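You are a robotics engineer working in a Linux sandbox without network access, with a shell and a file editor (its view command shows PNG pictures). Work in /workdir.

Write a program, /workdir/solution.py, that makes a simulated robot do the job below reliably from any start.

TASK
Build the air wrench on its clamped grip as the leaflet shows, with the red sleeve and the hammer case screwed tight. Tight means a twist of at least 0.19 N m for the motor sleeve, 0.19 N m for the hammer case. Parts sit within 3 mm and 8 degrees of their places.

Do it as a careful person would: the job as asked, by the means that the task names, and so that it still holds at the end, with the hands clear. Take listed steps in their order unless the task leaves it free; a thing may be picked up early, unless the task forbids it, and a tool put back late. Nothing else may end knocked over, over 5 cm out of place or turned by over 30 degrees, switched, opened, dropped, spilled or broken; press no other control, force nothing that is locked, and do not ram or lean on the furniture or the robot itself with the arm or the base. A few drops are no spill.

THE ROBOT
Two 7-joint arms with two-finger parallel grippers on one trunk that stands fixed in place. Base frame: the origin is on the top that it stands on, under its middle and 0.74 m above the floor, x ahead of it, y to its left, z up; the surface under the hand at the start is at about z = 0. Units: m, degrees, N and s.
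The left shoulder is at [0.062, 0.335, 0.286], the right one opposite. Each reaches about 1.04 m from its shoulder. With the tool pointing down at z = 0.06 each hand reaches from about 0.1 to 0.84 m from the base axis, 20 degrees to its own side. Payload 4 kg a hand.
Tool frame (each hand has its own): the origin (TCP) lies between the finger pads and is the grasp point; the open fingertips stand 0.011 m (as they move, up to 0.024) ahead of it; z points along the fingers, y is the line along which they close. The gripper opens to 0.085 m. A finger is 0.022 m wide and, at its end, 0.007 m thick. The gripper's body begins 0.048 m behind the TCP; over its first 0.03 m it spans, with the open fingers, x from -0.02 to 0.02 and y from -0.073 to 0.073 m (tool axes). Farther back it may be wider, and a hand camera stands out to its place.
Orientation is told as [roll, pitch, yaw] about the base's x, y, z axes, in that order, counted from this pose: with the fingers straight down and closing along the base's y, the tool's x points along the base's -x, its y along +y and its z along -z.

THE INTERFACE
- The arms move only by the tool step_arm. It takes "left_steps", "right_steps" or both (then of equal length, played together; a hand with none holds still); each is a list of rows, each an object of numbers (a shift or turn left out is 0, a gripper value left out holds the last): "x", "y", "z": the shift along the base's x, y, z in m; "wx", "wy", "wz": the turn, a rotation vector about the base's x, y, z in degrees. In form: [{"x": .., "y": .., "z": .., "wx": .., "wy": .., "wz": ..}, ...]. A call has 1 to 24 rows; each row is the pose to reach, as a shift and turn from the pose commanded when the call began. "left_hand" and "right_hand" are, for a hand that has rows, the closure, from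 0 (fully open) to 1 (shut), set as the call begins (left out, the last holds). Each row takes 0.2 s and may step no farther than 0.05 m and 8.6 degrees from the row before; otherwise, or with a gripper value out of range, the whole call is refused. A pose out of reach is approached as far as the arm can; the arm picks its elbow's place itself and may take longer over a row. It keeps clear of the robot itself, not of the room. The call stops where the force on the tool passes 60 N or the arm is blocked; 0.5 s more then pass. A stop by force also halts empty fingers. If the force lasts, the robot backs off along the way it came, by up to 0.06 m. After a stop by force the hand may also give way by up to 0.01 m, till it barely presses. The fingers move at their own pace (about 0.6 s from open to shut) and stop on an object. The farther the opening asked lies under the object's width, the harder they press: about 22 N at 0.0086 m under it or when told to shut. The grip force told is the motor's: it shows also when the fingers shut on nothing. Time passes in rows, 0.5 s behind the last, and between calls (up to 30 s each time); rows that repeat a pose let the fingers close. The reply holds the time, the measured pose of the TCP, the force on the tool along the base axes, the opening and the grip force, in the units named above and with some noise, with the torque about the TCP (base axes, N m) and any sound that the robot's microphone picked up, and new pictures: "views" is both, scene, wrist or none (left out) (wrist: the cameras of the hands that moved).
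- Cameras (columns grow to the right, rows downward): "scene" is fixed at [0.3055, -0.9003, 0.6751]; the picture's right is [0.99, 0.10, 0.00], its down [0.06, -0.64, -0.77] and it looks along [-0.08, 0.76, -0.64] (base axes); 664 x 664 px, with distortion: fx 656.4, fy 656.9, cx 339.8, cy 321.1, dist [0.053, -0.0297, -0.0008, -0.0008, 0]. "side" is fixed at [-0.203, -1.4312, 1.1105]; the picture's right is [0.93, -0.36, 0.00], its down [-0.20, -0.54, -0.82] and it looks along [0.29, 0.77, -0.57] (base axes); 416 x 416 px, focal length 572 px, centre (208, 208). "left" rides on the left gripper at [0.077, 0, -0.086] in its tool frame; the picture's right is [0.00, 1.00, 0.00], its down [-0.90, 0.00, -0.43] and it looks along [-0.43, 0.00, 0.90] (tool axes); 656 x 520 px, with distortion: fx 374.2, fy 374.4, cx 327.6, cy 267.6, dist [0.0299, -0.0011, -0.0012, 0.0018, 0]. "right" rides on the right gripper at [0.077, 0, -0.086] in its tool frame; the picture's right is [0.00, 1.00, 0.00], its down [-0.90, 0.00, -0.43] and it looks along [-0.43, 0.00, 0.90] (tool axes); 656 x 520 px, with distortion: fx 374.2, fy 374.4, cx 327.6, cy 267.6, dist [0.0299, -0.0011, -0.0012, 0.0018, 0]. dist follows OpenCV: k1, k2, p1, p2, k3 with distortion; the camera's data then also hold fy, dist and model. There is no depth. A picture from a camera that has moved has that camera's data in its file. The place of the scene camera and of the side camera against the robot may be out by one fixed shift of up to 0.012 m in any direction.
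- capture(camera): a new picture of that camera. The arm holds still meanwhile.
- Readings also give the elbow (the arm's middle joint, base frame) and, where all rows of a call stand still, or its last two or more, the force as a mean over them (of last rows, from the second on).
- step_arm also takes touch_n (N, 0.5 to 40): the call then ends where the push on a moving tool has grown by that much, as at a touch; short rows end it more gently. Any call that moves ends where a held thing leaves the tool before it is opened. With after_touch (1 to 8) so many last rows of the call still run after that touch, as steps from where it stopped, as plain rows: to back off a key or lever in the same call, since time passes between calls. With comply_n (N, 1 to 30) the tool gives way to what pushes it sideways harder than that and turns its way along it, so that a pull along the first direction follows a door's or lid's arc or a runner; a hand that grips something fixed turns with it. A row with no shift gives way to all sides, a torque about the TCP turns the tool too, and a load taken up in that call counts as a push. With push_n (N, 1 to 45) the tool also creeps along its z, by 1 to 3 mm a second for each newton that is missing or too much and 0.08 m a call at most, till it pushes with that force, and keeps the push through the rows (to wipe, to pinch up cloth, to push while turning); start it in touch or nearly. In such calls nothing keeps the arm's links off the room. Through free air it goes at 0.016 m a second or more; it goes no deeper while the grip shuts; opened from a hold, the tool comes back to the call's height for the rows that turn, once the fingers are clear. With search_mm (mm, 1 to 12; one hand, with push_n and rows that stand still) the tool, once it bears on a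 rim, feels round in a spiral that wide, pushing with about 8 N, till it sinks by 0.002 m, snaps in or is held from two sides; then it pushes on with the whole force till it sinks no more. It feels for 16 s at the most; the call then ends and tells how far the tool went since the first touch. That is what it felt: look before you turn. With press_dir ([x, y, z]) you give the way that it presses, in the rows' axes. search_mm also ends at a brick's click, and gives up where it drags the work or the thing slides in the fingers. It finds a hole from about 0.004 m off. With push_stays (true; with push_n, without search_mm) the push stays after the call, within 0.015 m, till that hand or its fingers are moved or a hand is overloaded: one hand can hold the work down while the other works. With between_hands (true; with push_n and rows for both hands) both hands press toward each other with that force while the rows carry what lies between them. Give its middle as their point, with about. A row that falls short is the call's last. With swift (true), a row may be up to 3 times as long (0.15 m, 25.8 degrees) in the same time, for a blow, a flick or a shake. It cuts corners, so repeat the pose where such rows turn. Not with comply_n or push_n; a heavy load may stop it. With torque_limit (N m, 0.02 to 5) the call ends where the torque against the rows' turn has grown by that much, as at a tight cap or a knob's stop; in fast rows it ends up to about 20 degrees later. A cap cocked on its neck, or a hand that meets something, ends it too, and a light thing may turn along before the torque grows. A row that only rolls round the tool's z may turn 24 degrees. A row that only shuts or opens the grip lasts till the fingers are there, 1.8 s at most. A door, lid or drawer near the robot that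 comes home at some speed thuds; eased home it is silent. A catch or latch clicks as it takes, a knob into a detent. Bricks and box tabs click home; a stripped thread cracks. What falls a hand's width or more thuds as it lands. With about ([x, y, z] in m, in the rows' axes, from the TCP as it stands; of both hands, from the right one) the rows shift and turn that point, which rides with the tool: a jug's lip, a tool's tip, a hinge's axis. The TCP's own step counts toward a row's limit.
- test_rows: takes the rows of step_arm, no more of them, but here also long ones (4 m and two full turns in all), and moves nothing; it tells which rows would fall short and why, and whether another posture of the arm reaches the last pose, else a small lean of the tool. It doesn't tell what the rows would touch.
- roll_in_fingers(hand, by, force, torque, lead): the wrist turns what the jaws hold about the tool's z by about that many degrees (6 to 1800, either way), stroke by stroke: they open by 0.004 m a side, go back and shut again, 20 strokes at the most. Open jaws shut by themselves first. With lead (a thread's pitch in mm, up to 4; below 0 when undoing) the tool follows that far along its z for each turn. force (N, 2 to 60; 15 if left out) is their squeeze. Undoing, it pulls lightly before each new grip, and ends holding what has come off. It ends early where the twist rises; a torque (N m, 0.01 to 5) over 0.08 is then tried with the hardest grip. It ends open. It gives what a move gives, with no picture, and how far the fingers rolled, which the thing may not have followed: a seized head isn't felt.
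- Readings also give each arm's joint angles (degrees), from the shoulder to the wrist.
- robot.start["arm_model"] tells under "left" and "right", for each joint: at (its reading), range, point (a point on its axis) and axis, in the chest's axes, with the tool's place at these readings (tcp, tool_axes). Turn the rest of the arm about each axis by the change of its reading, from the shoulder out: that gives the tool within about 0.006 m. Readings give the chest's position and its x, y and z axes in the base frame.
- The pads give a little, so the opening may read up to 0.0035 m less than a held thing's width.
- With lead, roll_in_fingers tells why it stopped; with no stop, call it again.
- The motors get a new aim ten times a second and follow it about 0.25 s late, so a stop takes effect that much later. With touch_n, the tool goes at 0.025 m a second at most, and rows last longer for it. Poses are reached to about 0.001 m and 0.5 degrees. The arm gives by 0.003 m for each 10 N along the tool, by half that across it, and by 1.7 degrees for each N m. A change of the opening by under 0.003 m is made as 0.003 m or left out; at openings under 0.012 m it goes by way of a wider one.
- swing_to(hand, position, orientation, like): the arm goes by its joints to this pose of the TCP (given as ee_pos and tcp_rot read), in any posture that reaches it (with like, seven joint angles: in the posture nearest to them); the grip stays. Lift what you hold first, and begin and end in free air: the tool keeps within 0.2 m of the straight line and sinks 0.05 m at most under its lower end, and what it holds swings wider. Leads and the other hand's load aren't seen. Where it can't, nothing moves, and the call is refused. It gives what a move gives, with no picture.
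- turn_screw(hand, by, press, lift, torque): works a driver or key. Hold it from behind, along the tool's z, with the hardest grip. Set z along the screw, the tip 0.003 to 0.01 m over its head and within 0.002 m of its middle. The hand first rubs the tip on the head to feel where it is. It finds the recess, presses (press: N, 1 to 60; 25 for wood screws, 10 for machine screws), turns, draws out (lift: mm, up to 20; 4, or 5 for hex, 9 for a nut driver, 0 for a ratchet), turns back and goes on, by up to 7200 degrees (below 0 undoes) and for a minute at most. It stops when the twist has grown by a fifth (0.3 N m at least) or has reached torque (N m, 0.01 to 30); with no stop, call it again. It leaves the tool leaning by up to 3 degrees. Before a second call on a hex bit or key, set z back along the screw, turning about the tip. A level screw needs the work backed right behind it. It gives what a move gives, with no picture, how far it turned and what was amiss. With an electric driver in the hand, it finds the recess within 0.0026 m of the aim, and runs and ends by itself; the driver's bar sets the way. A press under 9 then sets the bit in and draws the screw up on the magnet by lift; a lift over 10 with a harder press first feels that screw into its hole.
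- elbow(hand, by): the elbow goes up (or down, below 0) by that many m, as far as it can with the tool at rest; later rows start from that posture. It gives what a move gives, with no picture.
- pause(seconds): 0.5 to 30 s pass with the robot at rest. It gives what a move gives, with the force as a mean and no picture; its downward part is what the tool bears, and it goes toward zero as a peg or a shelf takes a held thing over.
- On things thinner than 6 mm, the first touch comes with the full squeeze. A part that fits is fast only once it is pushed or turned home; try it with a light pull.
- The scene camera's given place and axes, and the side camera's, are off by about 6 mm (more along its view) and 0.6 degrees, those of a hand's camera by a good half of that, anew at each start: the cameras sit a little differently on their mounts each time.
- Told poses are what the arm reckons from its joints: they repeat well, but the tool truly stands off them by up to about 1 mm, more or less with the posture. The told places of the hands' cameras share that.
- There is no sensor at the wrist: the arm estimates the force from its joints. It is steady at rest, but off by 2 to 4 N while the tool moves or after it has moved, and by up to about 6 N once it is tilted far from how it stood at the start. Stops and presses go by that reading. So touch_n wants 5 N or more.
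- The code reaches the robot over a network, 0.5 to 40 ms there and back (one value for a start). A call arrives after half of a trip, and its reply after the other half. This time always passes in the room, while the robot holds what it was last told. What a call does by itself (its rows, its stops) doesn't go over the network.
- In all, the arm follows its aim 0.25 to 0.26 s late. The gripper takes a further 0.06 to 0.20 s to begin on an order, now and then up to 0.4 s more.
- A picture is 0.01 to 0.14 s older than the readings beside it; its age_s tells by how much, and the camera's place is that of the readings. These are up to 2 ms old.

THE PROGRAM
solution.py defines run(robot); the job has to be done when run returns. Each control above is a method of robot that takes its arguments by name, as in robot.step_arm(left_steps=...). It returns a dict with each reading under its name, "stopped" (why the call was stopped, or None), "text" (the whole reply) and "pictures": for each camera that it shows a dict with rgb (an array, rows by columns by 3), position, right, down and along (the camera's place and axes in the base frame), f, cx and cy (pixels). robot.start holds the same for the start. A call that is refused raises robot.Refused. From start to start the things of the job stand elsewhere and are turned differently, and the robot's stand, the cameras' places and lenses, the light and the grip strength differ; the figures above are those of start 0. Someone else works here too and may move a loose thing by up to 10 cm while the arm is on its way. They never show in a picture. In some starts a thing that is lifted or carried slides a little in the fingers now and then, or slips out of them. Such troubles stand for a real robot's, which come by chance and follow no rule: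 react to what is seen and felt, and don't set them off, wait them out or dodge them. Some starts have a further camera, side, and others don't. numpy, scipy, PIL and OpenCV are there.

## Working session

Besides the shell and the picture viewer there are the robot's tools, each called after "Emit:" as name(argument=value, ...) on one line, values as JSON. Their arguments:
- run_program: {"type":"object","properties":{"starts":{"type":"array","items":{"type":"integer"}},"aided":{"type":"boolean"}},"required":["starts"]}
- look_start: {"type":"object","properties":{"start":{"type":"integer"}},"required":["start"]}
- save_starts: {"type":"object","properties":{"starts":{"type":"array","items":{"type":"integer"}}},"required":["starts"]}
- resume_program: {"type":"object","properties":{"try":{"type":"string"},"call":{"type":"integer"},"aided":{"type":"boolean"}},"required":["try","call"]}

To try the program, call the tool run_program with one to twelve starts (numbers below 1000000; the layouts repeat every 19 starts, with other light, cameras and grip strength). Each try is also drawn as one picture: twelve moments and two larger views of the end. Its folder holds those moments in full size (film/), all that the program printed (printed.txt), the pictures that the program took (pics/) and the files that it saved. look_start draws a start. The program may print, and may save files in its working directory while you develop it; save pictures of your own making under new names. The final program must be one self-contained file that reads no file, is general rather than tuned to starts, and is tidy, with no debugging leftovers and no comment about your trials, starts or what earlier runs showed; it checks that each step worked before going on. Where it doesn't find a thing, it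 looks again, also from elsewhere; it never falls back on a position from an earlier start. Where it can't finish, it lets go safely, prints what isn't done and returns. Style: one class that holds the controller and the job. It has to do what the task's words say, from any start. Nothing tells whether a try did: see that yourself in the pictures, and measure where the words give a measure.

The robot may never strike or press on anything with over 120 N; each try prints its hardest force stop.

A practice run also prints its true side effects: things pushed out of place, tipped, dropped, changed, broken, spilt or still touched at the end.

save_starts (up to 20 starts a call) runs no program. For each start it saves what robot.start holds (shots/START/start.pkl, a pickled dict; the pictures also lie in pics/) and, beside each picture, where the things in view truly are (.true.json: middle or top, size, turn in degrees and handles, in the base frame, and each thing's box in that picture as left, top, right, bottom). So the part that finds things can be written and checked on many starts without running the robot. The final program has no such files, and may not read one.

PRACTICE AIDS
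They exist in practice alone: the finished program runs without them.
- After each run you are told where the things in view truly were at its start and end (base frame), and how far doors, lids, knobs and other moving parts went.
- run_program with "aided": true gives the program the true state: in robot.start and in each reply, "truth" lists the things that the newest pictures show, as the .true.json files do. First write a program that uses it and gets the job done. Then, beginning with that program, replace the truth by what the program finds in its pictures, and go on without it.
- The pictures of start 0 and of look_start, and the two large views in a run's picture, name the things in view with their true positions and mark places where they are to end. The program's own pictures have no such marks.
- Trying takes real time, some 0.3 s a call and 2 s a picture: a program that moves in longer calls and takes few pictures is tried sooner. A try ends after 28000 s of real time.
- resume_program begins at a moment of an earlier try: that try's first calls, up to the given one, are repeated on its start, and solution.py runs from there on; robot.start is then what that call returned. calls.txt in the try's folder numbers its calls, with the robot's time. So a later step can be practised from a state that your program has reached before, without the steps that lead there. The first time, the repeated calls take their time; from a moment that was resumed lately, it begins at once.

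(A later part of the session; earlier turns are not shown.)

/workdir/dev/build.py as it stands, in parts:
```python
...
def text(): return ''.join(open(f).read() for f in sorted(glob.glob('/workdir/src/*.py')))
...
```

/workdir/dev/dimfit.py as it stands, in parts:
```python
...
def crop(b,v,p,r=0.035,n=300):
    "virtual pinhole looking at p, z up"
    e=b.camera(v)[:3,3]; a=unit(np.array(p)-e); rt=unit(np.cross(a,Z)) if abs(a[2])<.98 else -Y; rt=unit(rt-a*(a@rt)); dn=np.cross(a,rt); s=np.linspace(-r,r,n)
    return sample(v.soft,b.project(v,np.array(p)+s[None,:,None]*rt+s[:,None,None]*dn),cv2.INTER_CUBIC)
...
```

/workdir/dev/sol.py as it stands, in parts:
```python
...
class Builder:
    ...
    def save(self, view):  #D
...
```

Emit:
run_program(starts=[5013,5014,5015,5016,5017,5018,5019,5020,5021,5022,5023,5029])

```text
start 5013: the program ran to its end; ended at 1560 s after 876 calls; force stops 0; side effects: none; picture: runs/029_start5013/film.png
truly, at the start (base frame, m): sealed bearing middle [0.475, 0.048, 0.005], turned -113.0 degrees; sealed bearing middle [0.222, -0.139, 0.005], turned -91.0 degrees; bronze end plate middle [0.449, -0.035, 0.006], turned 31.0 degrees; vane rotor middle [0.264, -0.416, 0.041], turned -169.0 degrees; motor cylinder middle [0.178, 0.2, 0.02], turned 27.0 degrees; vane middle [0.39, 0.216, 0.023], turned 9.0 degrees; vane middle [0.396, 0.181, 0.023], turned 9.0 degrees; vane middle [0.401, 0.147, 0.023], turned 9.0 degrees; vane middle [0.407, 0.112, 0.023], turned 9.0 degrees; vane middle [0.412, 0.077, 0.023], turned 9.0 degrees; vane middle [0.418, 0.043, 0.023], turned 9.0 degrees; alloy end plate middle [0.309, 0.25, 0.006], turned -137.0 degrees; hammer cage middle [0.305, -0.215, 0.022], turned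 -62.0 degrees; cam bush middle [0.232, -0.07, 0.006], turned 118.0 degrees; hammer pin middle [0.465, -0.49, 0.015], turned -106.0 degrees; hammer pin middle [0.348, -0.282, 0.015], turned -158.0 degrees
truly, at the end (base frame, m): sealed bearing middle [0.303, -0.125, 0.043], turned 146.0 degrees; sealed bearing middle [0.303, -0.124, 0.105], turned -123.0 degrees; bronze end plate middle [0.303, -0.124, 0.048], turned 99.0 degrees; vane rotor middle [0.303, -0.124, 0.082], turned -143.0 degrees; motor cylinder middle [0.302, -0.125, 0.074], turned 100.0 degrees; alloy end plate middle [0.303, -0.124, 0.1], turned 99.0 degrees; hammer cage middle [0.303, -0.124, 0.132], turned -81.0 degrees; drive anvil middle [0.303, -0.124, 0.169], turned 100.0 degrees; motor sleeve middle [0.302, -0.125, 0.075], turned -11.0 degrees; hammer case middle [0.302, -0.125, 0.149], turned -6.0 degrees; green cell middle [0.401, -0.601, 0.025], turned -81.0 degrees; green cell middle [0.408, -0.643, 0.025], turned -81.0 degrees; green cell middle [0.454, -0.593, 0.025], turned -81.0 degrees; green cell middle [0.461, -0.634, 0.025], turned -81.0 degrees; green cell middle [0.414, -0.684, 0.025], turned -81.0 degrees; green cell middle [0.468, -0.676, 0.025], turned -81.0 degrees
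Trying again: the vane is not in the fingers
Trying again: the vane is not in the fingers
Trying again: the anvil stood out of line

start 5014: the program ran to its end; ended at 1502 s after 844 calls; force stops 0; side effects: none; picture: runs/029_start5014/film.png
truly, at the start (base frame, m): sealed bearing middle [0.049, 0.091, 0.005], turned 153.0 degrees; bronze end plate middle [0.089, -0.133, 0.006], turned -118.0 degrees; vane rotor middle [0.258, 0.096, 0.041], turned -146.0 degrees; motor cylinder middle [0.17, 0.156, 0.02], turned 91.0 degrees; vane middle [0.29, 0.316, 0.023], turned 9.0 degrees; vane middle [0.296, 0.281, 0.023], turned 9.0 degrees; vane middle [0.301, 0.247, 0.023], turned 9.0 degrees; vane middle [0.307, 0.212, 0.023], turned 9.0 degrees; vane middle [0.312, 0.177, 0.023], turned 9.0 degrees; vane middle [0.318, 0.143, 0.023], turned 9.0 degrees; alloy end plate middle [0.159, 0.298, 0.006], turned 152.0 degrees; hammer cage middle [0.131, 0.028, 0.022], turned -17.0 degrees; cam bush middle [0.235, -0.244, 0.006], turned 99.0 degrees; hammer pin middle [0.272, -0.255, 0.015], turned 29.0 degrees; hammer pin middle [0.272, -0.226, 0.015], turned -46.0 degrees; cam spring middle [0.385, 0.025, 0.009], turned -153.0 degrees
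truly, at the end (base frame, m): bronze end plate middle [0.202, -0.025, 0.048], turned 98.0 degrees; vane rotor middle [0.203, -0.025, 0.082], turned -139.0 degrees; motor cylinder middle [0.203, -0.025, 0.074], turned 99.0 degrees; alloy end plate middle [0.203, -0.025, 0.1], turned 99.0 degrees; hammer cage middle [0.202, -0.025, 0.132], turned -81.0 degrees; cam bush middle [0.203, -0.026, 0.13], turned 103.0 degrees; drive anvil middle [0.203, -0.025, 0.169], turned -82.0 degrees; motor sleeve middle [0.202, -0.025, 0.075], turned 172.0 degrees; hammer case middle [0.202, -0.025, 0.149], turned -6.0 degrees; green cell middle [0.308, -0.543, 0.025], turned -81.0 degrees; green cell middle [0.301, -0.501, 0.025], turned -81.0 degrees; green cell middle [0.361, -0.534, 0.025], turned -81.0 degrees; green cell middle [0.355, -0.493, 0.025], turned -81.0 degrees; green cell middle [0.314, -0.584, 0.025], turned -81.0 degrees; green cell middle [0.368, -0.576, 0.025], turned -81.0 degrees; green cell middle [0.321, -0.626, 0.025], turned -81.0 degrees
Trying again: the vane is not in the fingers

start 5015: the program ran to its end; ended at 1547 s after 881 calls; force stops 0; side effects: none; picture: runs/029_start5015/film.png
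truly, at the start (base frame, m): sealed bearing middle [0.078, -0.009, 0.005], turned -109.0 degrees; sealed bearing middle [0.39, -0.245, 0.005], turned -3.0 degrees; bronze end plate middle [0.459, -0.039, 0.006], turned 68.0 degrees; vane rotor middle [0.291, -0.53, 0.041], turned -87.0 degrees; motor cylinder middle [0.297, 0.058, 0.02], turned 30.0 degrees; vane middle [0.39, 0.216, 0.023], turned 9.0 degrees; vane middle [0.396, 0.181, 0.023], turned 9.0 degrees; vane middle [0.401, 0.147, 0.023], turned 9.0 degrees; vane middle [0.407, 0.112, 0.023], turned 9.0 degrees; vane middle [0.412, 0.077, 0.023], turned 9.0 degrees; vane middle [0.418, 0.043, 0.023], turned 9.0 degrees; alloy end plate middle [0.208, 0.211, 0.006], turned 178.0 degrees; hammer cage middle [0.139, 0.039, 0.022], turned -167.0 degrees; cam bush middle [0.635, -0.291, 0.006], turned 178.0 degrees; hammer pin middle [0.373, -0.384, 0.015], turned 176.0 degrees; hammer pin middle [0.268, -0.444, 0.015], turned 90.0 degrees
truly, at the end (base frame, m): sealed bearing middle [0.303, -0.125, 0.105], turned -101.0 degrees; sealed bearing middle [0.302, -0.125, 0.043], turned -43.0 degrees; bronze end plate middle [0.302, -0.125, 0.048], turned 99.0 degrees; vane rotor middle [0.302, -0.125, 0.082], turned -22.0 degrees; motor cylinder middle [0.302, -0.125, 0.074], turned 99.0 degrees; vane middle [0.294, -0.113, 0.074], turned -54.0 degrees; vane middle [0.289, -0.127, 0.074], turned -172.0 degrees; vane middle [0.297, -0.138, 0.074], turned -112.0 degrees; vane middle [0.311, -0.135, 0.074], turned -51.0 degrees; vane middle [0.307, -0.113, 0.074], turned 65.0 degrees; vane middle [0.315, -0.123, 0.074], turned 8.0 degrees; alloy end plate middle [0.303, -0.125, 0.1], turned -81.0 degrees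; hammer cage middle [0.302, -0.125, 0.132], turned 99.0 degrees; cam bush middle [0.303, -0.125, 0.13], turned -87.0 degrees; cam spring middle [0.303, -0.125, 0.145], turned 137.0 degrees; drive anvil middle [0.303, -0.125, 0.169], turned -81.0 degrees
Trying again: the sleeve is not in the fingers
Trying again: the anvil is not in the fingers
Trying again: the anvil has moved

start 5016: the program ran to its end; ended at 1279 s after 775 calls; force stops 0; side effects: none; picture: runs/029_start5016/film.png
truly, at the start (base frame, m): sealed bearing middle [0.203, -0.114, 0.005], turned 110.0 degrees; sealed bearing middle [0.382, -0.182, 0.005], turned -67.0 degrees; bronze end plate middle [0.497, 0.121, 0.006], turned -7.0 degrees; vane rotor middle [0.408, -0.006, 0.041], turned -143.0 degrees; motor cylinder middle [0.24, 0.125, 0.02], turned 80.0 degrees; vane middle [0.39, 0.216, 0.023], turned 9.0 degrees; vane middle [0.396, 0.181, 0.023], turned 9.0 degrees; vane middle [0.401, 0.147, 0.023], turned 9.0 degrees; vane middle [0.407, 0.112, 0.023], turned 9.0 degrees; vane middle [0.412, 0.077, 0.023], turned 9.0 degrees; vane middle [0.418, 0.043, 0.023], turned 9.0 degrees; alloy end plate middle [0.285, 0.262, 0.006], turned -58.0 degrees; hammer cage middle [0.188, -0.281, 0.022], turned 112.0 degrees; cam bush middle [0.342, -0.23, 0.006], turned -24.0 degrees; hammer pin middle [0.422, -0.166, 0.015], turned -155.0 degrees; hammer pin middle [0.218, -0.381, 0.015], turned 102.0 degrees
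truly, at the end (base frame, m): sealed bearing middle [0.302, -0.125, 0.043], turned 99.0 degrees; sealed bearing middle [0.303, -0.125, 0.105], turned -56.0 degrees; bronze end plate middle [0.302, -0.125, 0.048], turned -81.0 degrees; vane rotor middle [0.303, -0.125, 0.082], turned -139.0 degrees; motor cylinder middle [0.302, -0.125, 0.074], turned 99.0 degrees; alloy end plate middle [0.303, -0.125, 0.1], turned -81.0 degrees; hammer cage middle [0.303, -0.125, 0.132], turned 99.0 degrees; cam bush middle [0.303, -0.125, 0.13], turned -21.0 degrees; cam spring middle [0.302, -0.125, 0.145], turned 89.0 degrees; drive anvil middle [0.303, -0.125, 0.169], turned -81.0 degrees; motor sleeve middle [0.302, -0.125, 0.075], turned -68.0 degrees; hammer case middle [0.302, -0.125, 0.149], turned -170.0 degrees; green cell middle [0.401, -0.601, 0.025], turned -81.0 degrees; green cell middle [0.408, -0.643, 0.025], turned -81.0 degrees; green cell middle [0.454, -0.593, 0.025], turned -81.0 degrees; green cell middle [0.461, -0.634, 0.025], turned -81.0 degrees
Trying again: the anvil stood out of line

start 5017: the program ran to its end; ended at 1398 s after 794 calls; force stops 0; side effects: none; picture: runs/029_start5017/film.png
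truly, at the start (base frame, m): sealed bearing middle [0.459, 0.147, 0.005], turned -13.0 degrees; sealed bearing middle [0.51, 0.296, 0.005], turned -111.0 degrees; bronze end plate middle [0.207, 0.066, 0.006], turned 155.0 degrees; vane rotor middle [0.359, -0.027, 0.041], turned -53.0 degrees; motor cylinder middle [0.187, 0.183, 0.02], turned 48.0 degrees; vane middle [0.39, 0.216, 0.023], turned 9.0 degrees; vane middle [0.396, 0.181, 0.023], turned 9.0 degrees; vane middle [0.401, 0.147, 0.023], turned 9.0 degrees; vane middle [0.407, 0.112, 0.023], turned 9.0 degrees; vane middle [0.412, 0.077, 0.023], turned 9.0 degrees; vane middle [0.418, 0.043, 0.023], turned 9.0 degrees; alloy end plate middle [0.242, -0.215, 0.006], turned 165.0 degrees; hammer cage middle [0.406, -0.191, 0.022], turned -167.0 degrees; cam bush middle [0.163, -0.03, 0.006], turned 139.0 degrees; hammer pin middle [0.381, -0.451, 0.015], turned -50.0 degrees; hammer pin middle [0.648, -0.424, 0.015], turned -129.0 degrees
truly, at the end (base frame, m): sealed bearing middle [0.302, -0.124, 0.105], turned 77.0 degrees; sealed bearing middle [0.303, -0.125, 0.043], turned 167.0 degrees; bronze end plate middle [0.302, -0.124, 0.048], turned 99.0 degrees; vane rotor middle [0.302, -0.124, 0.082], turned -84.0 degrees; motor cylinder middle [0.303, -0.124, 0.074], turned 99.0 degrees; alloy end plate middle [0.303, -0.124, 0.1], turned 99.0 degrees; hammer cage middle [0.302, -0.124, 0.132], turned -81.0 degrees; cam bush middle [0.302, -0.124, 0.13], turned 147.0 degrees; cam spring middle [0.302, -0.124, 0.145], turned -36.0 degrees; drive anvil middle [0.302, -0.124, 0.169], turned -80.0 degrees; motor sleeve middle [0.302, -0.125, 0.075], turned -31.0 degrees; hammer case middle [0.302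, -0.125, 0.149], turned 111.0 degrees; green cell middle [0.401, -0.601, 0.025], turned -81.0 degrees; green cell middle [0.408, -0.643, 0.025], turned -81.0 degrees; green cell middle [0.454, -0.593, 0.025], turned -81.0 degrees; green cell middle [0.461, -0.634, 0.025], turned -81.0 degrees
Trying again: the anvil has moved
Trying again: the anvil stood out of line

start 5018: the program ran to its end; ended at 1427 s after 826 calls; force stops 0; side effects: none; picture: runs/029_start5018/film.png
truly, at the start (base frame, m): sealed bearing middle [0.311, 0.18, 0.005], turned -35.0 degrees; sealed bearing middle [0.024, 0.177, 0.005], turned 124.0 degrees; bronze end plate middle [0.431, 0.019, 0.006], turned 3.0 degrees; vane rotor middle [0.431, 0.128, 0.041], turned 20.0 degrees; motor cylinder middle [0.204, 0.284, 0.02], turned -114.0 degrees; vane middle [0.34, 0.366, 0.023], turned 9.0 degrees; vane middle [0.346, 0.331, 0.023], turned 9.0 degrees; vane middle [0.351, 0.297, 0.023], turned 9.0 degrees; vane middle [0.357, 0.262, 0.023], turned 9.0 degrees; vane middle [0.362, 0.227, 0.023], turned 9.0 degrees; vane middle [0.368, 0.193, 0.023], turned 9.0 degrees; alloy end plate middle [0.251, -0.156, 0.006], turned -23.0 degrees; hammer cage middle [0.312, -0.064, 0.022], turned 128.0 degrees; cam bush middle [0.299, 0.122, 0.006], turned 48.0 degrees; hammer pin middle [0.338, -0.199, 0.015], turned 107.0 degrees; hammer pin middle [0.376, -0.159, 0.015], turned 46.0 degrees
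truly, at the end (base frame, m): sealed bearing middle [0.253, 0.025, 0.043], turned -166.0 degrees; sealed bearing middle [0.253, 0.025, 0.105], turned 52.0 degrees; bronze end plate middle [0.253, 0.025, 0.048], turned 99.0 degrees; vane rotor middle [0.253, 0.025, 0.082], turned 41.0 degrees; motor cylinder middle [0.253, 0.026, 0.074], turned -81.0 degrees; alloy end plate middle [0.253, 0.026, 0.1], turned -81.0 degrees; hammer cage middle [0.252, 0.026, 0.132], turned 99.0 degrees; cam bush middle [0.252, 0.025, 0.13], turned 49.0 degrees; cam spring middle [0.252, 0.025, 0.145], turned -80.0 degrees; drive anvil middle [0.253, 0.025, 0.169], turned -81.0 degrees; motor sleeve middle [0.252, 0.025, 0.075], turned -20.0 degrees; hammer case middle [0.252, 0.025, 0.149], turned -70.0 degrees; green cell middle [0.364, -0.534, 0.025], turned -81.0 degrees; green cell middle [0.358, -0.493, 0.025], turned -81.0 degrees; green cell middle [0.371, -0.576, 0.025], turned -81.0 degrees; green cell middle [0.351, -0.451, 0.025], turned -81.0 degrees
Trying again: the right arm was held up
Trying again: the anvil has moved

start 5019: the program ran to its end; ended at 1321 s after 745 calls; force stops 0; side effects: none; picture: runs/029_start5019/film.png
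truly, at the start (base frame, m): sealed bearing middle [0.274, 0.325, 0.005], turned 93.0 degrees; sealed bearing middle [0.273, 0.165, 0.005], turned -88.0 degrees; bronze end plate middle [0.3, -0.04, 0.006], turned 91.0 degrees; vane rotor middle [0.376, -0.084, 0.041], turned 150.0 degrees; motor cylinder middle [0.439, 0.279, 0.02], turned -21.0 degrees; vane middle [0.34, 0.366, 0.023], turned 9.0 degrees; vane middle [0.346, 0.331, 0.023], turned 9.0 degrees; vane middle [0.351, 0.297, 0.023], turned 9.0 degrees; vane middle [0.357, 0.262, 0.023], turned 9.0 degrees; vane middle [0.362, 0.227, 0.023], turned 9.0 degrees; vane middle [0.368, 0.193, 0.023], turned 9.0 degrees; alloy end plate middle [0.481, 0.373, 0.006], turned -170.0 degrees; hammer cage middle [0.136, -0.026, 0.022], turned -28.0 degrees; cam bush middle [0.437, 0.2, 0.006], turned -138.0 degrees; hammer pin middle [0.505, -0.279, 0.015], turned 40.0 degrees; hammer pin middle [0.326, -0.33, 0.015], turned -9.0 degrees
truly, at the end (base frame, m): sealed bearing middle [0.253, 0.026, 0.105], turned 112.0 degrees; sealed bearing middle [0.253, 0.026, 0.043], turned -58.0 degrees; bronze end plate middle [0.253, 0.026, 0.048], turned 99.0 degrees; motor cylinder middle [0.252, 0.026, 0.074], turned -82.0 degrees; vane middle [0.261, 0.015, 0.074], turned -53.0 degrees; vane middle [0.248, 0.013, 0.074], turned -112.0 degrees; vane middle [0.258, 0.038, 0.074], turned 67.0 degrees; vane middle [0.267, 0.028, 0.074], turned 10.0 degrees; alloy end plate middle [0.253, 0.026, 0.1], turned 99.0 degrees; hammer cage middle [0.253, 0.026, 0.132], turned -81.0 degrees; cam bush middle [0.253, 0.026, 0.13], turned -110.0 degrees; hammer pin middle [0.256, 0.011, 0.139], turned 88.0 degrees; hammer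 pin middle [0.251, 0.041, 0.139], turned 43.0 degrees; cam spring middle [0.253, 0.026, 0.145], turned 174.0 degrees; drive anvil middle [0.253, 0.026, 0.169], turned -81.0 degrees; motor sleeve middle [0.252, 0.025, 0.075], turned 38.0 degrees

start 5020: the program ran to its end; ended at 1466 s after 845 calls; force stops 0; side effects: none; picture: runs/029_start5020/film.png
truly, at the start (base frame, m): sealed bearing middle [0.263, 0.014, 0.005], turned -15.0 degrees; sealed bearing middle [0.341, 0.02, 0.005], turned 128.0 degrees; bronze end plate middle [0.415, 0.009, 0.006], turned -142.0 degrees; vane rotor middle [0.254, -0.473, 0.041], turned 76.0 degrees; motor cylinder middle [0.258, 0.088, 0.02], turned 30.0 degrees; vane middle [0.34, 0.266, 0.023], turned 9.0 degrees; vane middle [0.346, 0.231, 0.023], turned 9.0 degrees; vane middle [0.351, 0.197, 0.023], turned 9.0 degrees; vane middle [0.357, 0.162, 0.023], turned 9.0 degrees; vane middle [0.362, 0.127, 0.023], turned 9.0 degrees; vane middle [0.368, 0.093, 0.023], turned 9.0 degrees; alloy end plate middle [0.001, 0.13, 0.006], turned 103.0 degrees; hammer cage middle [0.098, -0.052, 0.022], turned -15.0 degrees; cam bush middle [0.341, -0.334, 0.006], turned -78.0 degrees; hammer pin middle [0.295, -0.134, 0.015], turned -109.0 degrees; hammer pin middle [0.455, -0.054, 0.015], turned 123.0 degrees
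truly, at the end (base frame, m): sealed bearing middle [0.253, -0.075, 0.105], turned -92.0 degrees; sealed bearing middle [0.253, -0.075, 0.043], turned 120.0 degrees; bronze end plate middle [0.252, -0.075, 0.048], turned 99.0 degrees; vane rotor middle [0.253, -0.075, 0.082], turned 159.0 degrees; motor cylinder middle [0.252, -0.075, 0.074], turned 99.0 degrees; vane middle [0.244, -0.065, 0.074], turned 130.0 degrees; vane middle [0.266, -0.072, 0.074], turned 10.0 degrees; vane middle [0.258, -0.061, 0.074], turned 69.0 degrees; alloy end plate middle [0.252, -0.075, 0.1], turned -81.0 degrees; hammer cage middle [0.253, -0.075, 0.132], turned -81.0 degrees; cam bush middle [0.253, -0.076, 0.13], turned -33.0 degrees; hammer pin middle [0.251, -0.06, 0.139], turned -66.0 degrees; hammer pin middle [0.255, -0.091, 0.139], turned 115.0 degrees; cam spring middle [0.253, -0.075, 0.145], turned 30.0 degrees; drive anvil middle [0.252, -0.075, 0.169], turned -80.0 degrees; motor sleeve middle [0.252, -0.075, 0.075], turned 90.0 degrees
Trying again: the bearing is not in the fingers
Trying again: the anvil has moved

start 5021: the program ran to its end; ended at 1519 s after 836 calls; force stops 0; side effects: none; picture: runs/029_start5021/film.png
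truly, at the start (base frame, m): sealed bearing middle [0.044, 0.231, 0.005], turned 110.0 degrees; sealed bearing middle [0.224, -0.127, 0.005], turned -127.0 degrees; bronze end plate middle [0.415, 0.305, 0.006], turned 43.0 degrees; vane rotor middle [0.361, -0.071, 0.041], turned -12.0 degrees; motor cylinder middle [0.094, 0.156, 0.02], turned 142.0 degrees; vane middle [0.29, 0.316, 0.023], turned 9.0 degrees; vane middle [0.296, 0.281, 0.023], turned 9.0 degrees; vane middle [0.301, 0.247, 0.023], turned 9.0 degrees; vane middle [0.307, 0.212, 0.023], turned 9.0 degrees; vane middle [0.312, 0.177, 0.023], turned 9.0 degrees; vane middle [0.318, 0.143, 0.023], turned 9.0 degrees; alloy end plate middle [0.153, 0.04, 0.006], turned 74.0 degrees; hammer cage middle [0.21, 0.22, 0.022], turned -110.0 degrees; cam bush middle [0.182, -0.209, 0.006], turned 113.0 degrees; hammer pin middle [0.217, 0.029, 0.015], turned -61.0 degrees; hammer pin middle [0.431, -0.159, 0.015], turned -70.0 degrees
truly, at the end (base frame, m): sealed bearing middle [0.203, -0.025, 0.105], turned 146.0 degrees; sealed bearing middle [0.203, -0.025, 0.043], turned -134.0 degrees; bronze end plate middle [0.203, -0.025, 0.048], turned -81.0 degrees; vane rotor middle [0.203, -0.025, 0.082], turned -21.0 degrees; motor cylinder middle [0.203, -0.025, 0.074], turned -81.0 degrees; alloy end plate middle [0.203, -0.025, 0.1], turned 99.0 degrees; hammer cage middle [0.203, -0.025, 0.132], turned -82.0 degrees; cam bush middle [0.203, -0.025, 0.13], turned 90.0 degrees; cam spring middle [0.203, -0.025, 0.145], turned -70.0 degrees; drive anvil middle [0.203, -0.025, 0.169], turned -80.0 degrees; motor sleeve middle [0.202, -0.025, 0.075], turned 36.0 degrees; hammer case middle [0.202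, -0.025, 0.149], turned 41.0 degrees; green cell middle [0.308, -0.543, 0.025], turned -81.0 degrees; green cell middle [0.301, -0.501, 0.025], turned -81.0 degrees; green cell middle [0.361, -0.534, 0.025], turned -81.0 degrees; green cell middle [0.354, -0.493, 0.025], turned -81.0 degrees

start 5022: the program ran to its end; ended at 1453 s after 869 calls; force stops 0; side effects: none; picture: runs/029_start5022/film.png
truly, at the start (base frame, m): sealed bearing middle [0.339, 0.2, 0.005], turned 79.0 degrees; sealed bearing middle [0.207, 0.018, 0.005], turned -35.0 degrees; bronze end plate middle [0.459, -0.171, 0.006], turned -10.0 degrees; vane rotor middle [0.37, -0.233, 0.041], turned -106.0 degrees; motor cylinder middle [0.35, 0.004, 0.02], turned -97.0 degrees; vane middle [0.39, 0.216, 0.023], turned 9.0 degrees; vane middle [0.396, 0.181, 0.023], turned 9.0 degrees; vane middle [0.401, 0.147, 0.023], turned 9.0 degrees; vane middle [0.407, 0.112, 0.023], turned 9.0 degrees; vane middle [0.412, 0.077, 0.023], turned 9.0 degrees; vane middle [0.418, 0.043, 0.023], turned 9.0 degrees; alloy end plate middle [0.19, 0.24, 0.006], turned 59.0 degrees; hammer cage middle [0.311, -0.33, 0.022], turned -57.0 degrees; cam bush middle [0.26, -0.552, 0.006], turned 112.0 degrees; hammer pin middle [0.424, -0.268, 0.015], turned -62.0 degrees; hammer pin middle [0.454, -0.119, 0.015], turned 73.0 degrees
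truly, at the end (base frame, m): sealed bearing middle [0.302, -0.125, 0.105], turned 37.0 degrees; sealed bearing middle [0.302, -0.125, 0.043], turned -56.0 degrees; bronze end plate middle [0.302, -0.125, 0.048], turned -81.0 degrees; vane rotor middle [0.302, -0.125, 0.082], turned -80.0 degrees; motor cylinder middle [0.302, -0.125, 0.074], turned -81.0 degrees; vane middle [0.306, -0.111, 0.074], turned -110.0 degrees; vane middle [0.292, -0.114, 0.074], turned -51.0 degrees; vane middle [0.297, -0.138, 0.074], turned -110.0 degrees; vane middle [0.311, -0.135, 0.074], turned -51.0 degrees; alloy end plate middle [0.302, -0.125, 0.1], turned 99.0 degrees; hammer cage middle [0.302, -0.124, 0.132], turned -81.0 degrees; cam bush middle [0.302, -0.125, 0.13], turned -164.0 degrees; hammer pin middle [0.304, -0.14, 0.139], turned -40.0 degrees; cam spring middle [0.302, -0.125, 0.145], turned 106.0 degrees; drive anvil middle [0.302, -0.125, 0.169], turned -82.0 degrees; motor sleeve middle [0.302, -0.125, 0.075], turned -50.0 degrees
Trying again: the anvil sits awry in the fingers
Trying again: the anvil sits awry in the fingers
Trying again: the anvil sits awry in the fingers
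Trying again: the anvil has moved
Trying again: the anvil stood out of line

start 5023: the program ran to its end; ended at 1375 s after 815 calls; force stops 0; side effects: none; picture: runs/029_start5023/film.png
truly, at the start (base frame, m): sealed bearing middle [0.363, -0.035, 0.005], turned 141.0 degrees; sealed bearing middle [0.363, 0.106, 0.005], turned -178.0 degrees; bronze end plate middle [0.237, 0.293, 0.006], turned 11.0 degrees; vane rotor middle [0.438, 0.096, 0.041], turned -136.0 degrees; motor cylinder middle [0.135, 0.149, 0.02], turned -95.0 degrees; vane middle [0.34, 0.366, 0.023], turned 9.0 degrees; vane middle [0.346, 0.331, 0.023], turned 9.0 degrees; vane middle [0.351, 0.297, 0.023], turned 9.0 degrees; vane middle [0.357, 0.262, 0.023], turned 9.0 degrees; vane middle [0.362, 0.227, 0.023], turned 9.0 degrees; vane middle [0.368, 0.193, 0.023], turned 9.0 degrees; alloy end plate middle [0.057, 0.223, 0.006], turned 81.0 degrees; hammer cage middle [0.263, 0.212, 0.022], turned -143.0 degrees; cam bush middle [0.381, -0.35, 0.006], turned 74.0 degrees; hammer pin middle [0.207, 0.022, 0.015], turned 14.0 degrees; cam spring middle [0.156, 0.087, 0.009], turned 61.0 degrees
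truly, at the end (base frame, m): sealed bearing middle [0.253, 0.025, 0.043], turned 129.0 degrees; sealed bearing middle [0.253, 0.025, 0.105], turned -159.0 degrees; bronze end plate middle [0.253, 0.025, 0.048], turned 99.0 degrees; vane rotor middle [0.253, 0.026, 0.082], turned -142.0 degrees; motor cylinder middle [0.253, 0.026, 0.074], turned -81.0 degrees; vane middle [0.244, 0.036, 0.074], turned 130.0 degrees; alloy end plate middle [0.253, 0.025, 0.1], turned -81.0 degrees; hammer cage middle [0.253, 0.025, 0.132], turned -81.0 degrees; cam bush middle [0.253, 0.025, 0.13], turned 132.0 degrees; cam spring middle [0.253, 0.025, 0.145], turned 21.0 degrees; drive anvil middle [0.253, 0.025, 0.169], turned -80.0 degrees; motor sleeve middle [0.252, 0.025, 0.075], turned 20.0 degrees; hammer case middle [0.252, 0.025, 0.149], turned 62.0 degrees; green cell middle [0.364, -0.534, 0.025], turned -81.0 degrees; green cell middle [0.358, -0.493, 0.025], turned -81.0 degrees; green cell middle [0.371, -0.576, 0.025], turned -81.0 degrees

start 5029: the program ran to its end; ended at 1427 s after 826 calls; force stops 0; side effects: none; picture: runs/029_start5029/film.png
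truly, at the start (base frame, m): sealed bearing middle [0.272, 0.189, 0.005], turned 168.0 degrees; sealed bearing middle [0.198, -0.049, 0.005], turned 4.0 degrees; bronze end plate middle [0.108, -0.11, 0.006], turned -146.0 degrees; vane rotor middle [0.188, -0.311, 0.041], turned -37.0 degrees; motor cylinder middle [0.254, 0.069, 0.02], turned -115.0 degrees; vane middle [0.39, 0.216, 0.023], turned 9.0 degrees; vane middle [0.396, 0.181, 0.023], turned 9.0 degrees; vane middle [0.401, 0.147, 0.023], turned 9.0 degrees; vane middle [0.407, 0.112, 0.023], turned 9.0 degrees; vane middle [0.412, 0.077, 0.023], turned 9.0 degrees; vane middle [0.418, 0.043, 0.023], turned 9.0 degrees; alloy end plate middle [0.283, -0.017, 0.006], turned 74.0 degrees; hammer cage middle [0.606, -0.348, 0.022], turned 166.0 degrees; cam bush middle [0.329, -0.18, 0.006], turned -153.0 degrees; hammer pin middle [0.327, -0.373, 0.015], turned 173.0 degrees; hammer pin middle [0.324, -0.401, 0.015], turned 39.0 degrees
truly, at the end (base frame, m): sealed bearing middle [0.303, -0.124, 0.105], turned 137.0 degrees; sealed bearing middle [0.303, -0.125, 0.043], turned -7.0 degrees; bronze end plate middle [0.303, -0.124, 0.048], turned -81.0 degrees; vane rotor middle [0.303, -0.125, 0.082], turned -82.0 degrees; motor cylinder middle [0.302, -0.124, 0.074], turned -81.0 degrees; vane middle [0.316, -0.122, 0.074], turned 8.0 degrees; vane middle [0.295, -0.114, 0.074], turned -52.0 degrees; vane middle [0.287, -0.126, 0.074], turned 9.0 degrees; vane middle [0.297, -0.138, 0.074], turned -111.0 degrees; vane middle [0.31, -0.135, 0.074], turned -54.0 degrees; vane middle [0.308, -0.111, 0.074], turned -111.0 degrees; alloy end plate middle [0.303, -0.124, 0.1], turned -81.0 degrees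; hammer cage middle [0.302, -0.125, 0.132], turned -80.0 degrees; cam bush middle [0.302, -0.124, 0.13], turned -53.0 degrees; hammer pin middle [0.3, -0.109, 0.139], turned -136.0 degrees; hammer pin middle [0.305, -0.14, 0.139], turned 165.0 degrees
```

```bash
cd /workdir; for d in runs/029_*; do echo "$d: $(grep -h 'ENDS' $d/log.txt | tr '\n' ';') picks $(grep -c 'PICK sleeve' $d/log.txt)"; done; echo; grep -h -B8 -A8 "STOP" runs/029_start5018/log.txt | cut -c1-420; echo; for d in runs/029_*; do echo "$d $(grep 'torque asked' $d/log.txt | cut -c1-40 | tr '\n' ';') $(grep SQUARE $d/log.txt | tr '\n' ';')"; done
```

```text
runs/029_start5013: 618   ENDS 0.69 0.52 [0.6 0.5 0.0] -0.00 right; picks 2
runs/029_start5014: 671   ENDS 0.55 0.61 [1.2 2.2 0.0] 0.00 left;708   ENDS 0.71 0.56 [-0.3 -0.8 0.0] 1.00 left; picks 2
runs/029_start5015: 481   ENDS 0.67 0.46 [0.2 -0.4 0.0] -0.00 right;567   ENDS 0.59 0.44 [-0.7 0.1 0.0] 0.00 right;604   ENDS 0.74 0.57 [-1.1 -2.8 0.0] 0.00 right; picks 4
runs/029_start5016: 456   ENDS 0.74 0.55 [1.1 0.4 0.0] 1.00 left; picks 1
runs/029_start5017: 470   ENDS 0.59 0.60 [-0.0 0.1 0.0] -0.00 right;476   ENDS 0.74 0.58 [0.7 -0.0 0.0] 0.00 right; picks 2
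runs/029_start5018: 486   ENDS 0.53 0.56 [-0.4 0.2 0.0] 0.00 right;528   ENDS 0.64 0.82 [0.6 -0.4 0.0] 1.00 left; picks 4
runs/029_start5019: 465   ENDS 0.59 0.64 [0.0 0.5 0.0] 0.00 right;470   ENDS 0.74 0.58 [1.5 0.2 0.0] -0.00 right; picks 2
runs/029_start5020: 536   ENDS 0.58 0.68 [-0.5 1.1 0.0] -0.00 right; picks 3
runs/029_start5021: 681   ENDS 0.55 0.47 [-1.6 0.2 0.0] -0.00 right;685   ENDS 0.58 0.47 [-2.2 0.2 0.0] -0.00 right;697   ENDS 0.59 0.61 [-1.5 -0.4 0.0] 0.00 right;750   ENDS 0.82 0.62 [-0.2 0.3 0.0] 1.00 left; picks 2
runs/029_start5022: 123   ENDS 0.51 0.39 [-1.0 0.7 0.0] 0.00 right;518   ENDS 0.76 0.56 [0.5 -1.2 0.0] 1.00 left; picks 2
runs/029_start5023: 500   ENDS 0.70 0.54 [1.3 1.7 0.0] 0.00 left; picks 2
runs/029_start5029: 495   ENDS 0.71 0.56 [-0.6 -0.1 0.0] 0.00 right; picks 3

407     trim [-0.0 -0.5] [0.1 0.2 -0.1]
411   in True 92.81 want 92.50 [0.0 0.4] [-0.5 -0.8 1.8]
414     look 59
415     look 60
415   check 0.55 0.00 else 0.38 4.00 colour True
415 PICK bearing 0.00 [23.9 176.4 4.4] right 28.00 [150.0 -15.0 0.0] 6.44 41.00 [240.0 200.0 4.4]
421     swing left 75.90 6.00 [-23.4 1.1 10.3 104.1 -0.4 74.9 33.9] 10.30
426     swing right 103.80 5.60 [61.9 31.6 4.9 104.7 -3.4 48.4 -67.2] 31.27
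426 STOP right stopped (right hand): the arm was blocked (hand on something outside); the commanded pose  [247.7 -150.6 17.2] [274.3 24.3 108.2] 
426 MISHAP the right arm was held up
430 PICK bearing 0.00 [23.9 176.4 4.4] right 28.00 [350.0 15.0 0.0] 6.65 41.00 [240.0 200.0 4.4]
441     swing right 167.30 9.20 [83.7 39.8 -1.6 94.4 -19.1 46.2 98.5] 1.75
442     look 61
442   seen bearing 0.32 [-0.4 0.9 0.0] [0.0 0.0 0.0]
442   wider bearing 0.32 [-0.3 0.9 0.0] [0.0 0.0 0.0]
442   wider bearing 0.33 [-0.4 0.8 0.0] [0.0 0.0 0.0]
443     trim [-0.2 -0.3] [0.1 0.2 -0.0]

runs/029_start5013 888   screw 102.30 the twist at the wris;1497   screw 166.60 the twist at the wri; 1520 SQUARE right 8;1556 SQUARE right 0;
runs/029_start5014 957   screw 106.40 the twist at the wris;1474   screw 164.30 the twist at the wri; 1495 SQUARE right 0;
runs/029_start5015 879   screw 103.50 the twist at the wris;1521   screw 165.50 the twist at the wri; 1542 SQUARE left 0;
runs/029_start5016 698   screw 104.30 the twist at the wris;1220   screw 164.30 the twist at the wri; 1242 SQUARE right 6;1275 SQUARE right 0;
runs/029_start5017 747   screw 103.80 the twist at the wris;1337   screw 161.00 the twist at the wri; 1358 SQUARE left -32;1393 SQUARE left 0;
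runs/029_start5018 841   screw 103.60 the twist at the wris;1400   screw 164.60 the twist at the wri; 1422 SQUARE left 2;
runs/029_start5019 750   screw 103.90 the twist at the wris;1292   screw 164.50 the twist at the wri; 1314 SQUARE right 0;
runs/029_start5020 852   screw 103.70 the twist at the wris;1437   screw 164.50 the twist at the wri; 1461 SQUARE right 0;
runs/029_start5021 983   screw 103.20 the twist at the wris;1492   screw 174.00 the twist at the wri; 1514 SQUARE left 0;
runs/029_start5022 757   screw 103.50 the twist at the wris;1396   screw 165.30 the twist at the wri; 1417 SQUARE left 6;1448 SQUARE left 0;
runs/029_start5023 790   screw 103.10 the twist at the wris;1346   screw 164.80 the twist at the wri; 1370 SQUARE left 4;
runs/029_start5029 817   screw 103.40 the twist at the wris;1400   screw 164.70 the twist at the wri; 1422 SQUARE left 0;
```

```bash
cd /workdir; awk '/PICK anvil/{f=1} /PICK case/{f=0} f' runs/029_start5022/log.txt | grep -v "swing\|trim" | cut -c1-170; python3 - <<'EOF'
from PIL import Image, ImageDraw
import glob
W=Image.new('RGB',(1600,1200))
for i,f in enumerate(sorted(glob.glob('/workdir/runs/029_start*/film.png'))):
    im=Image.open(f).convert('RGB').crop((120,600,520,1000)); ImageDraw.Draw(im).text((4,4),f.split('start')[1][:4],fill='yellow'); W.paste(im,((i%4)*400,(i//4)*400))
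W.save('/workdir/my/ends.png')
EOF
```

```text
890 PICK anvil 96.38 [631.0 -396.8 12.2] right 20.00 [90.0 105.0 0.0] 6.06 33.00 [260.0 120.0 12.2]
896     look 93
896   seen anvil 0.37 [-0.3 0.9 0.0] [-1.0 -0.1 -0.6]
899   at [0.1 -0.5 -0.2] False False
900   shut 20.10 [0.0 -0.6 -0.2] [-0.3 2.7 -2.5]
910     look 94
910   held 0.45 1
915   down True [-0.3 -0.2 0.1] [0.6 3.0 -4.0]
917 PICK anvil 96.40 [260.0 120.0 12.2] left 20.00 [90.0 50.0 0.0] 11.49 33.00 None
928     look 95
928   seen anvil 0.43 [2.2 -3.7 0.0] [2.0 3.5 0.2]
931   at [-0.2 -0.3 0.5] False False
932   shut 19.60 [-0.1 0.2 -0.1] [0.9 3.8 0.2]
934 MISHAP the anvil sits awry in the fingers
938     look 96
938   held 0.20 1
943   down True [0.3 0.0 -0.0] [3.3 1.1 1.0]
945 PICK anvil 96.40 [260.0 40.0 12.2] left 20.00 [90.0 50.0 0.0] 11.82 33.00 None
948     look 97
948   seen anvil 0.42 [0.6 -1.1 0.0] [2.8 4.9 0.6]
953   at [-0.6 0.3 -0.7] False False
954   shut 20.10 [-0.4 0.6 -0.4] [2.3 0.6 0.5]
956 MISHAP the anvil sits awry in the fingers
959     look 98
959   held 0.36 1
964   down True [-0.4 -0.2 0.3] [0.7 1.9 1.1]
966 PICK anvil 96.40 [260.0 40.0 12.2] left 20.00 [90.0 50.0 0.0] 11.82 33.00 None
969     look 99
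969   seen anvil 0.43 [1.8 -1.0 0.0] [2.9 5.1 0.5]
972   at [0.7 -0.2 -0.1] False False
974   shut 20.10 [-0.4 -0.1 0.2] [0.9 1.8 1.7]
975 MISHAP the anvil sits awry in the fingers
979     look 100
979   held 0.33 1
979   SLID 0.42 [0.8 -0.1 2.1] [0.0 0.8 0.7]
984   down True [0.2 0.1 0.5] [3.0 2.9 1.7]
986 PICK anvil 96.40 [260.0 40.0 12.2] left 20.00 [90.0 50.0 0.0] 11.82 33.00 None
989     look 101
989   seen anvil 0.40 [-5.5 0.2 0.0] [-8.7 -14.6 0.3]
989 MISHAP the anvil has moved
992 PICK anvil 96.39 [255.5 39.6 12.2] left 20.00 [100.0 50.0 0.0] 10.63 33.00 None
994     look 102
994   seen anvil 0.42 [0.4 0.2 0.0] [0.4 0.6 0.1]
998   at [0.3 -0.1 -0.1] False False
999   shut 19.60 [-0.3 -0.1 -0.1] [0.9 3.2 0.6]
1014     look 103
1014   sight 0.59 [-0.5 0.2 0.0] [0.0 0.0 0.0]
1014   watch 6.27 0.12
1020     look 104
1025   sight 0.74 [-0.4 0.0 -0.0] [0.0 0.0 0.0]
1025   held 0.39 2
1025   SLID 0.40 [0.0 0.3 -0.5] [-0.1 0.3 -0.9]
1030   in False 125.69 want 125.50 [0.4 0.0] [1.0 3.9 6.9]
1035     look 105
1036     look 106
1036   check 0.40 2.00 else 0.39 4.00 colour True
```

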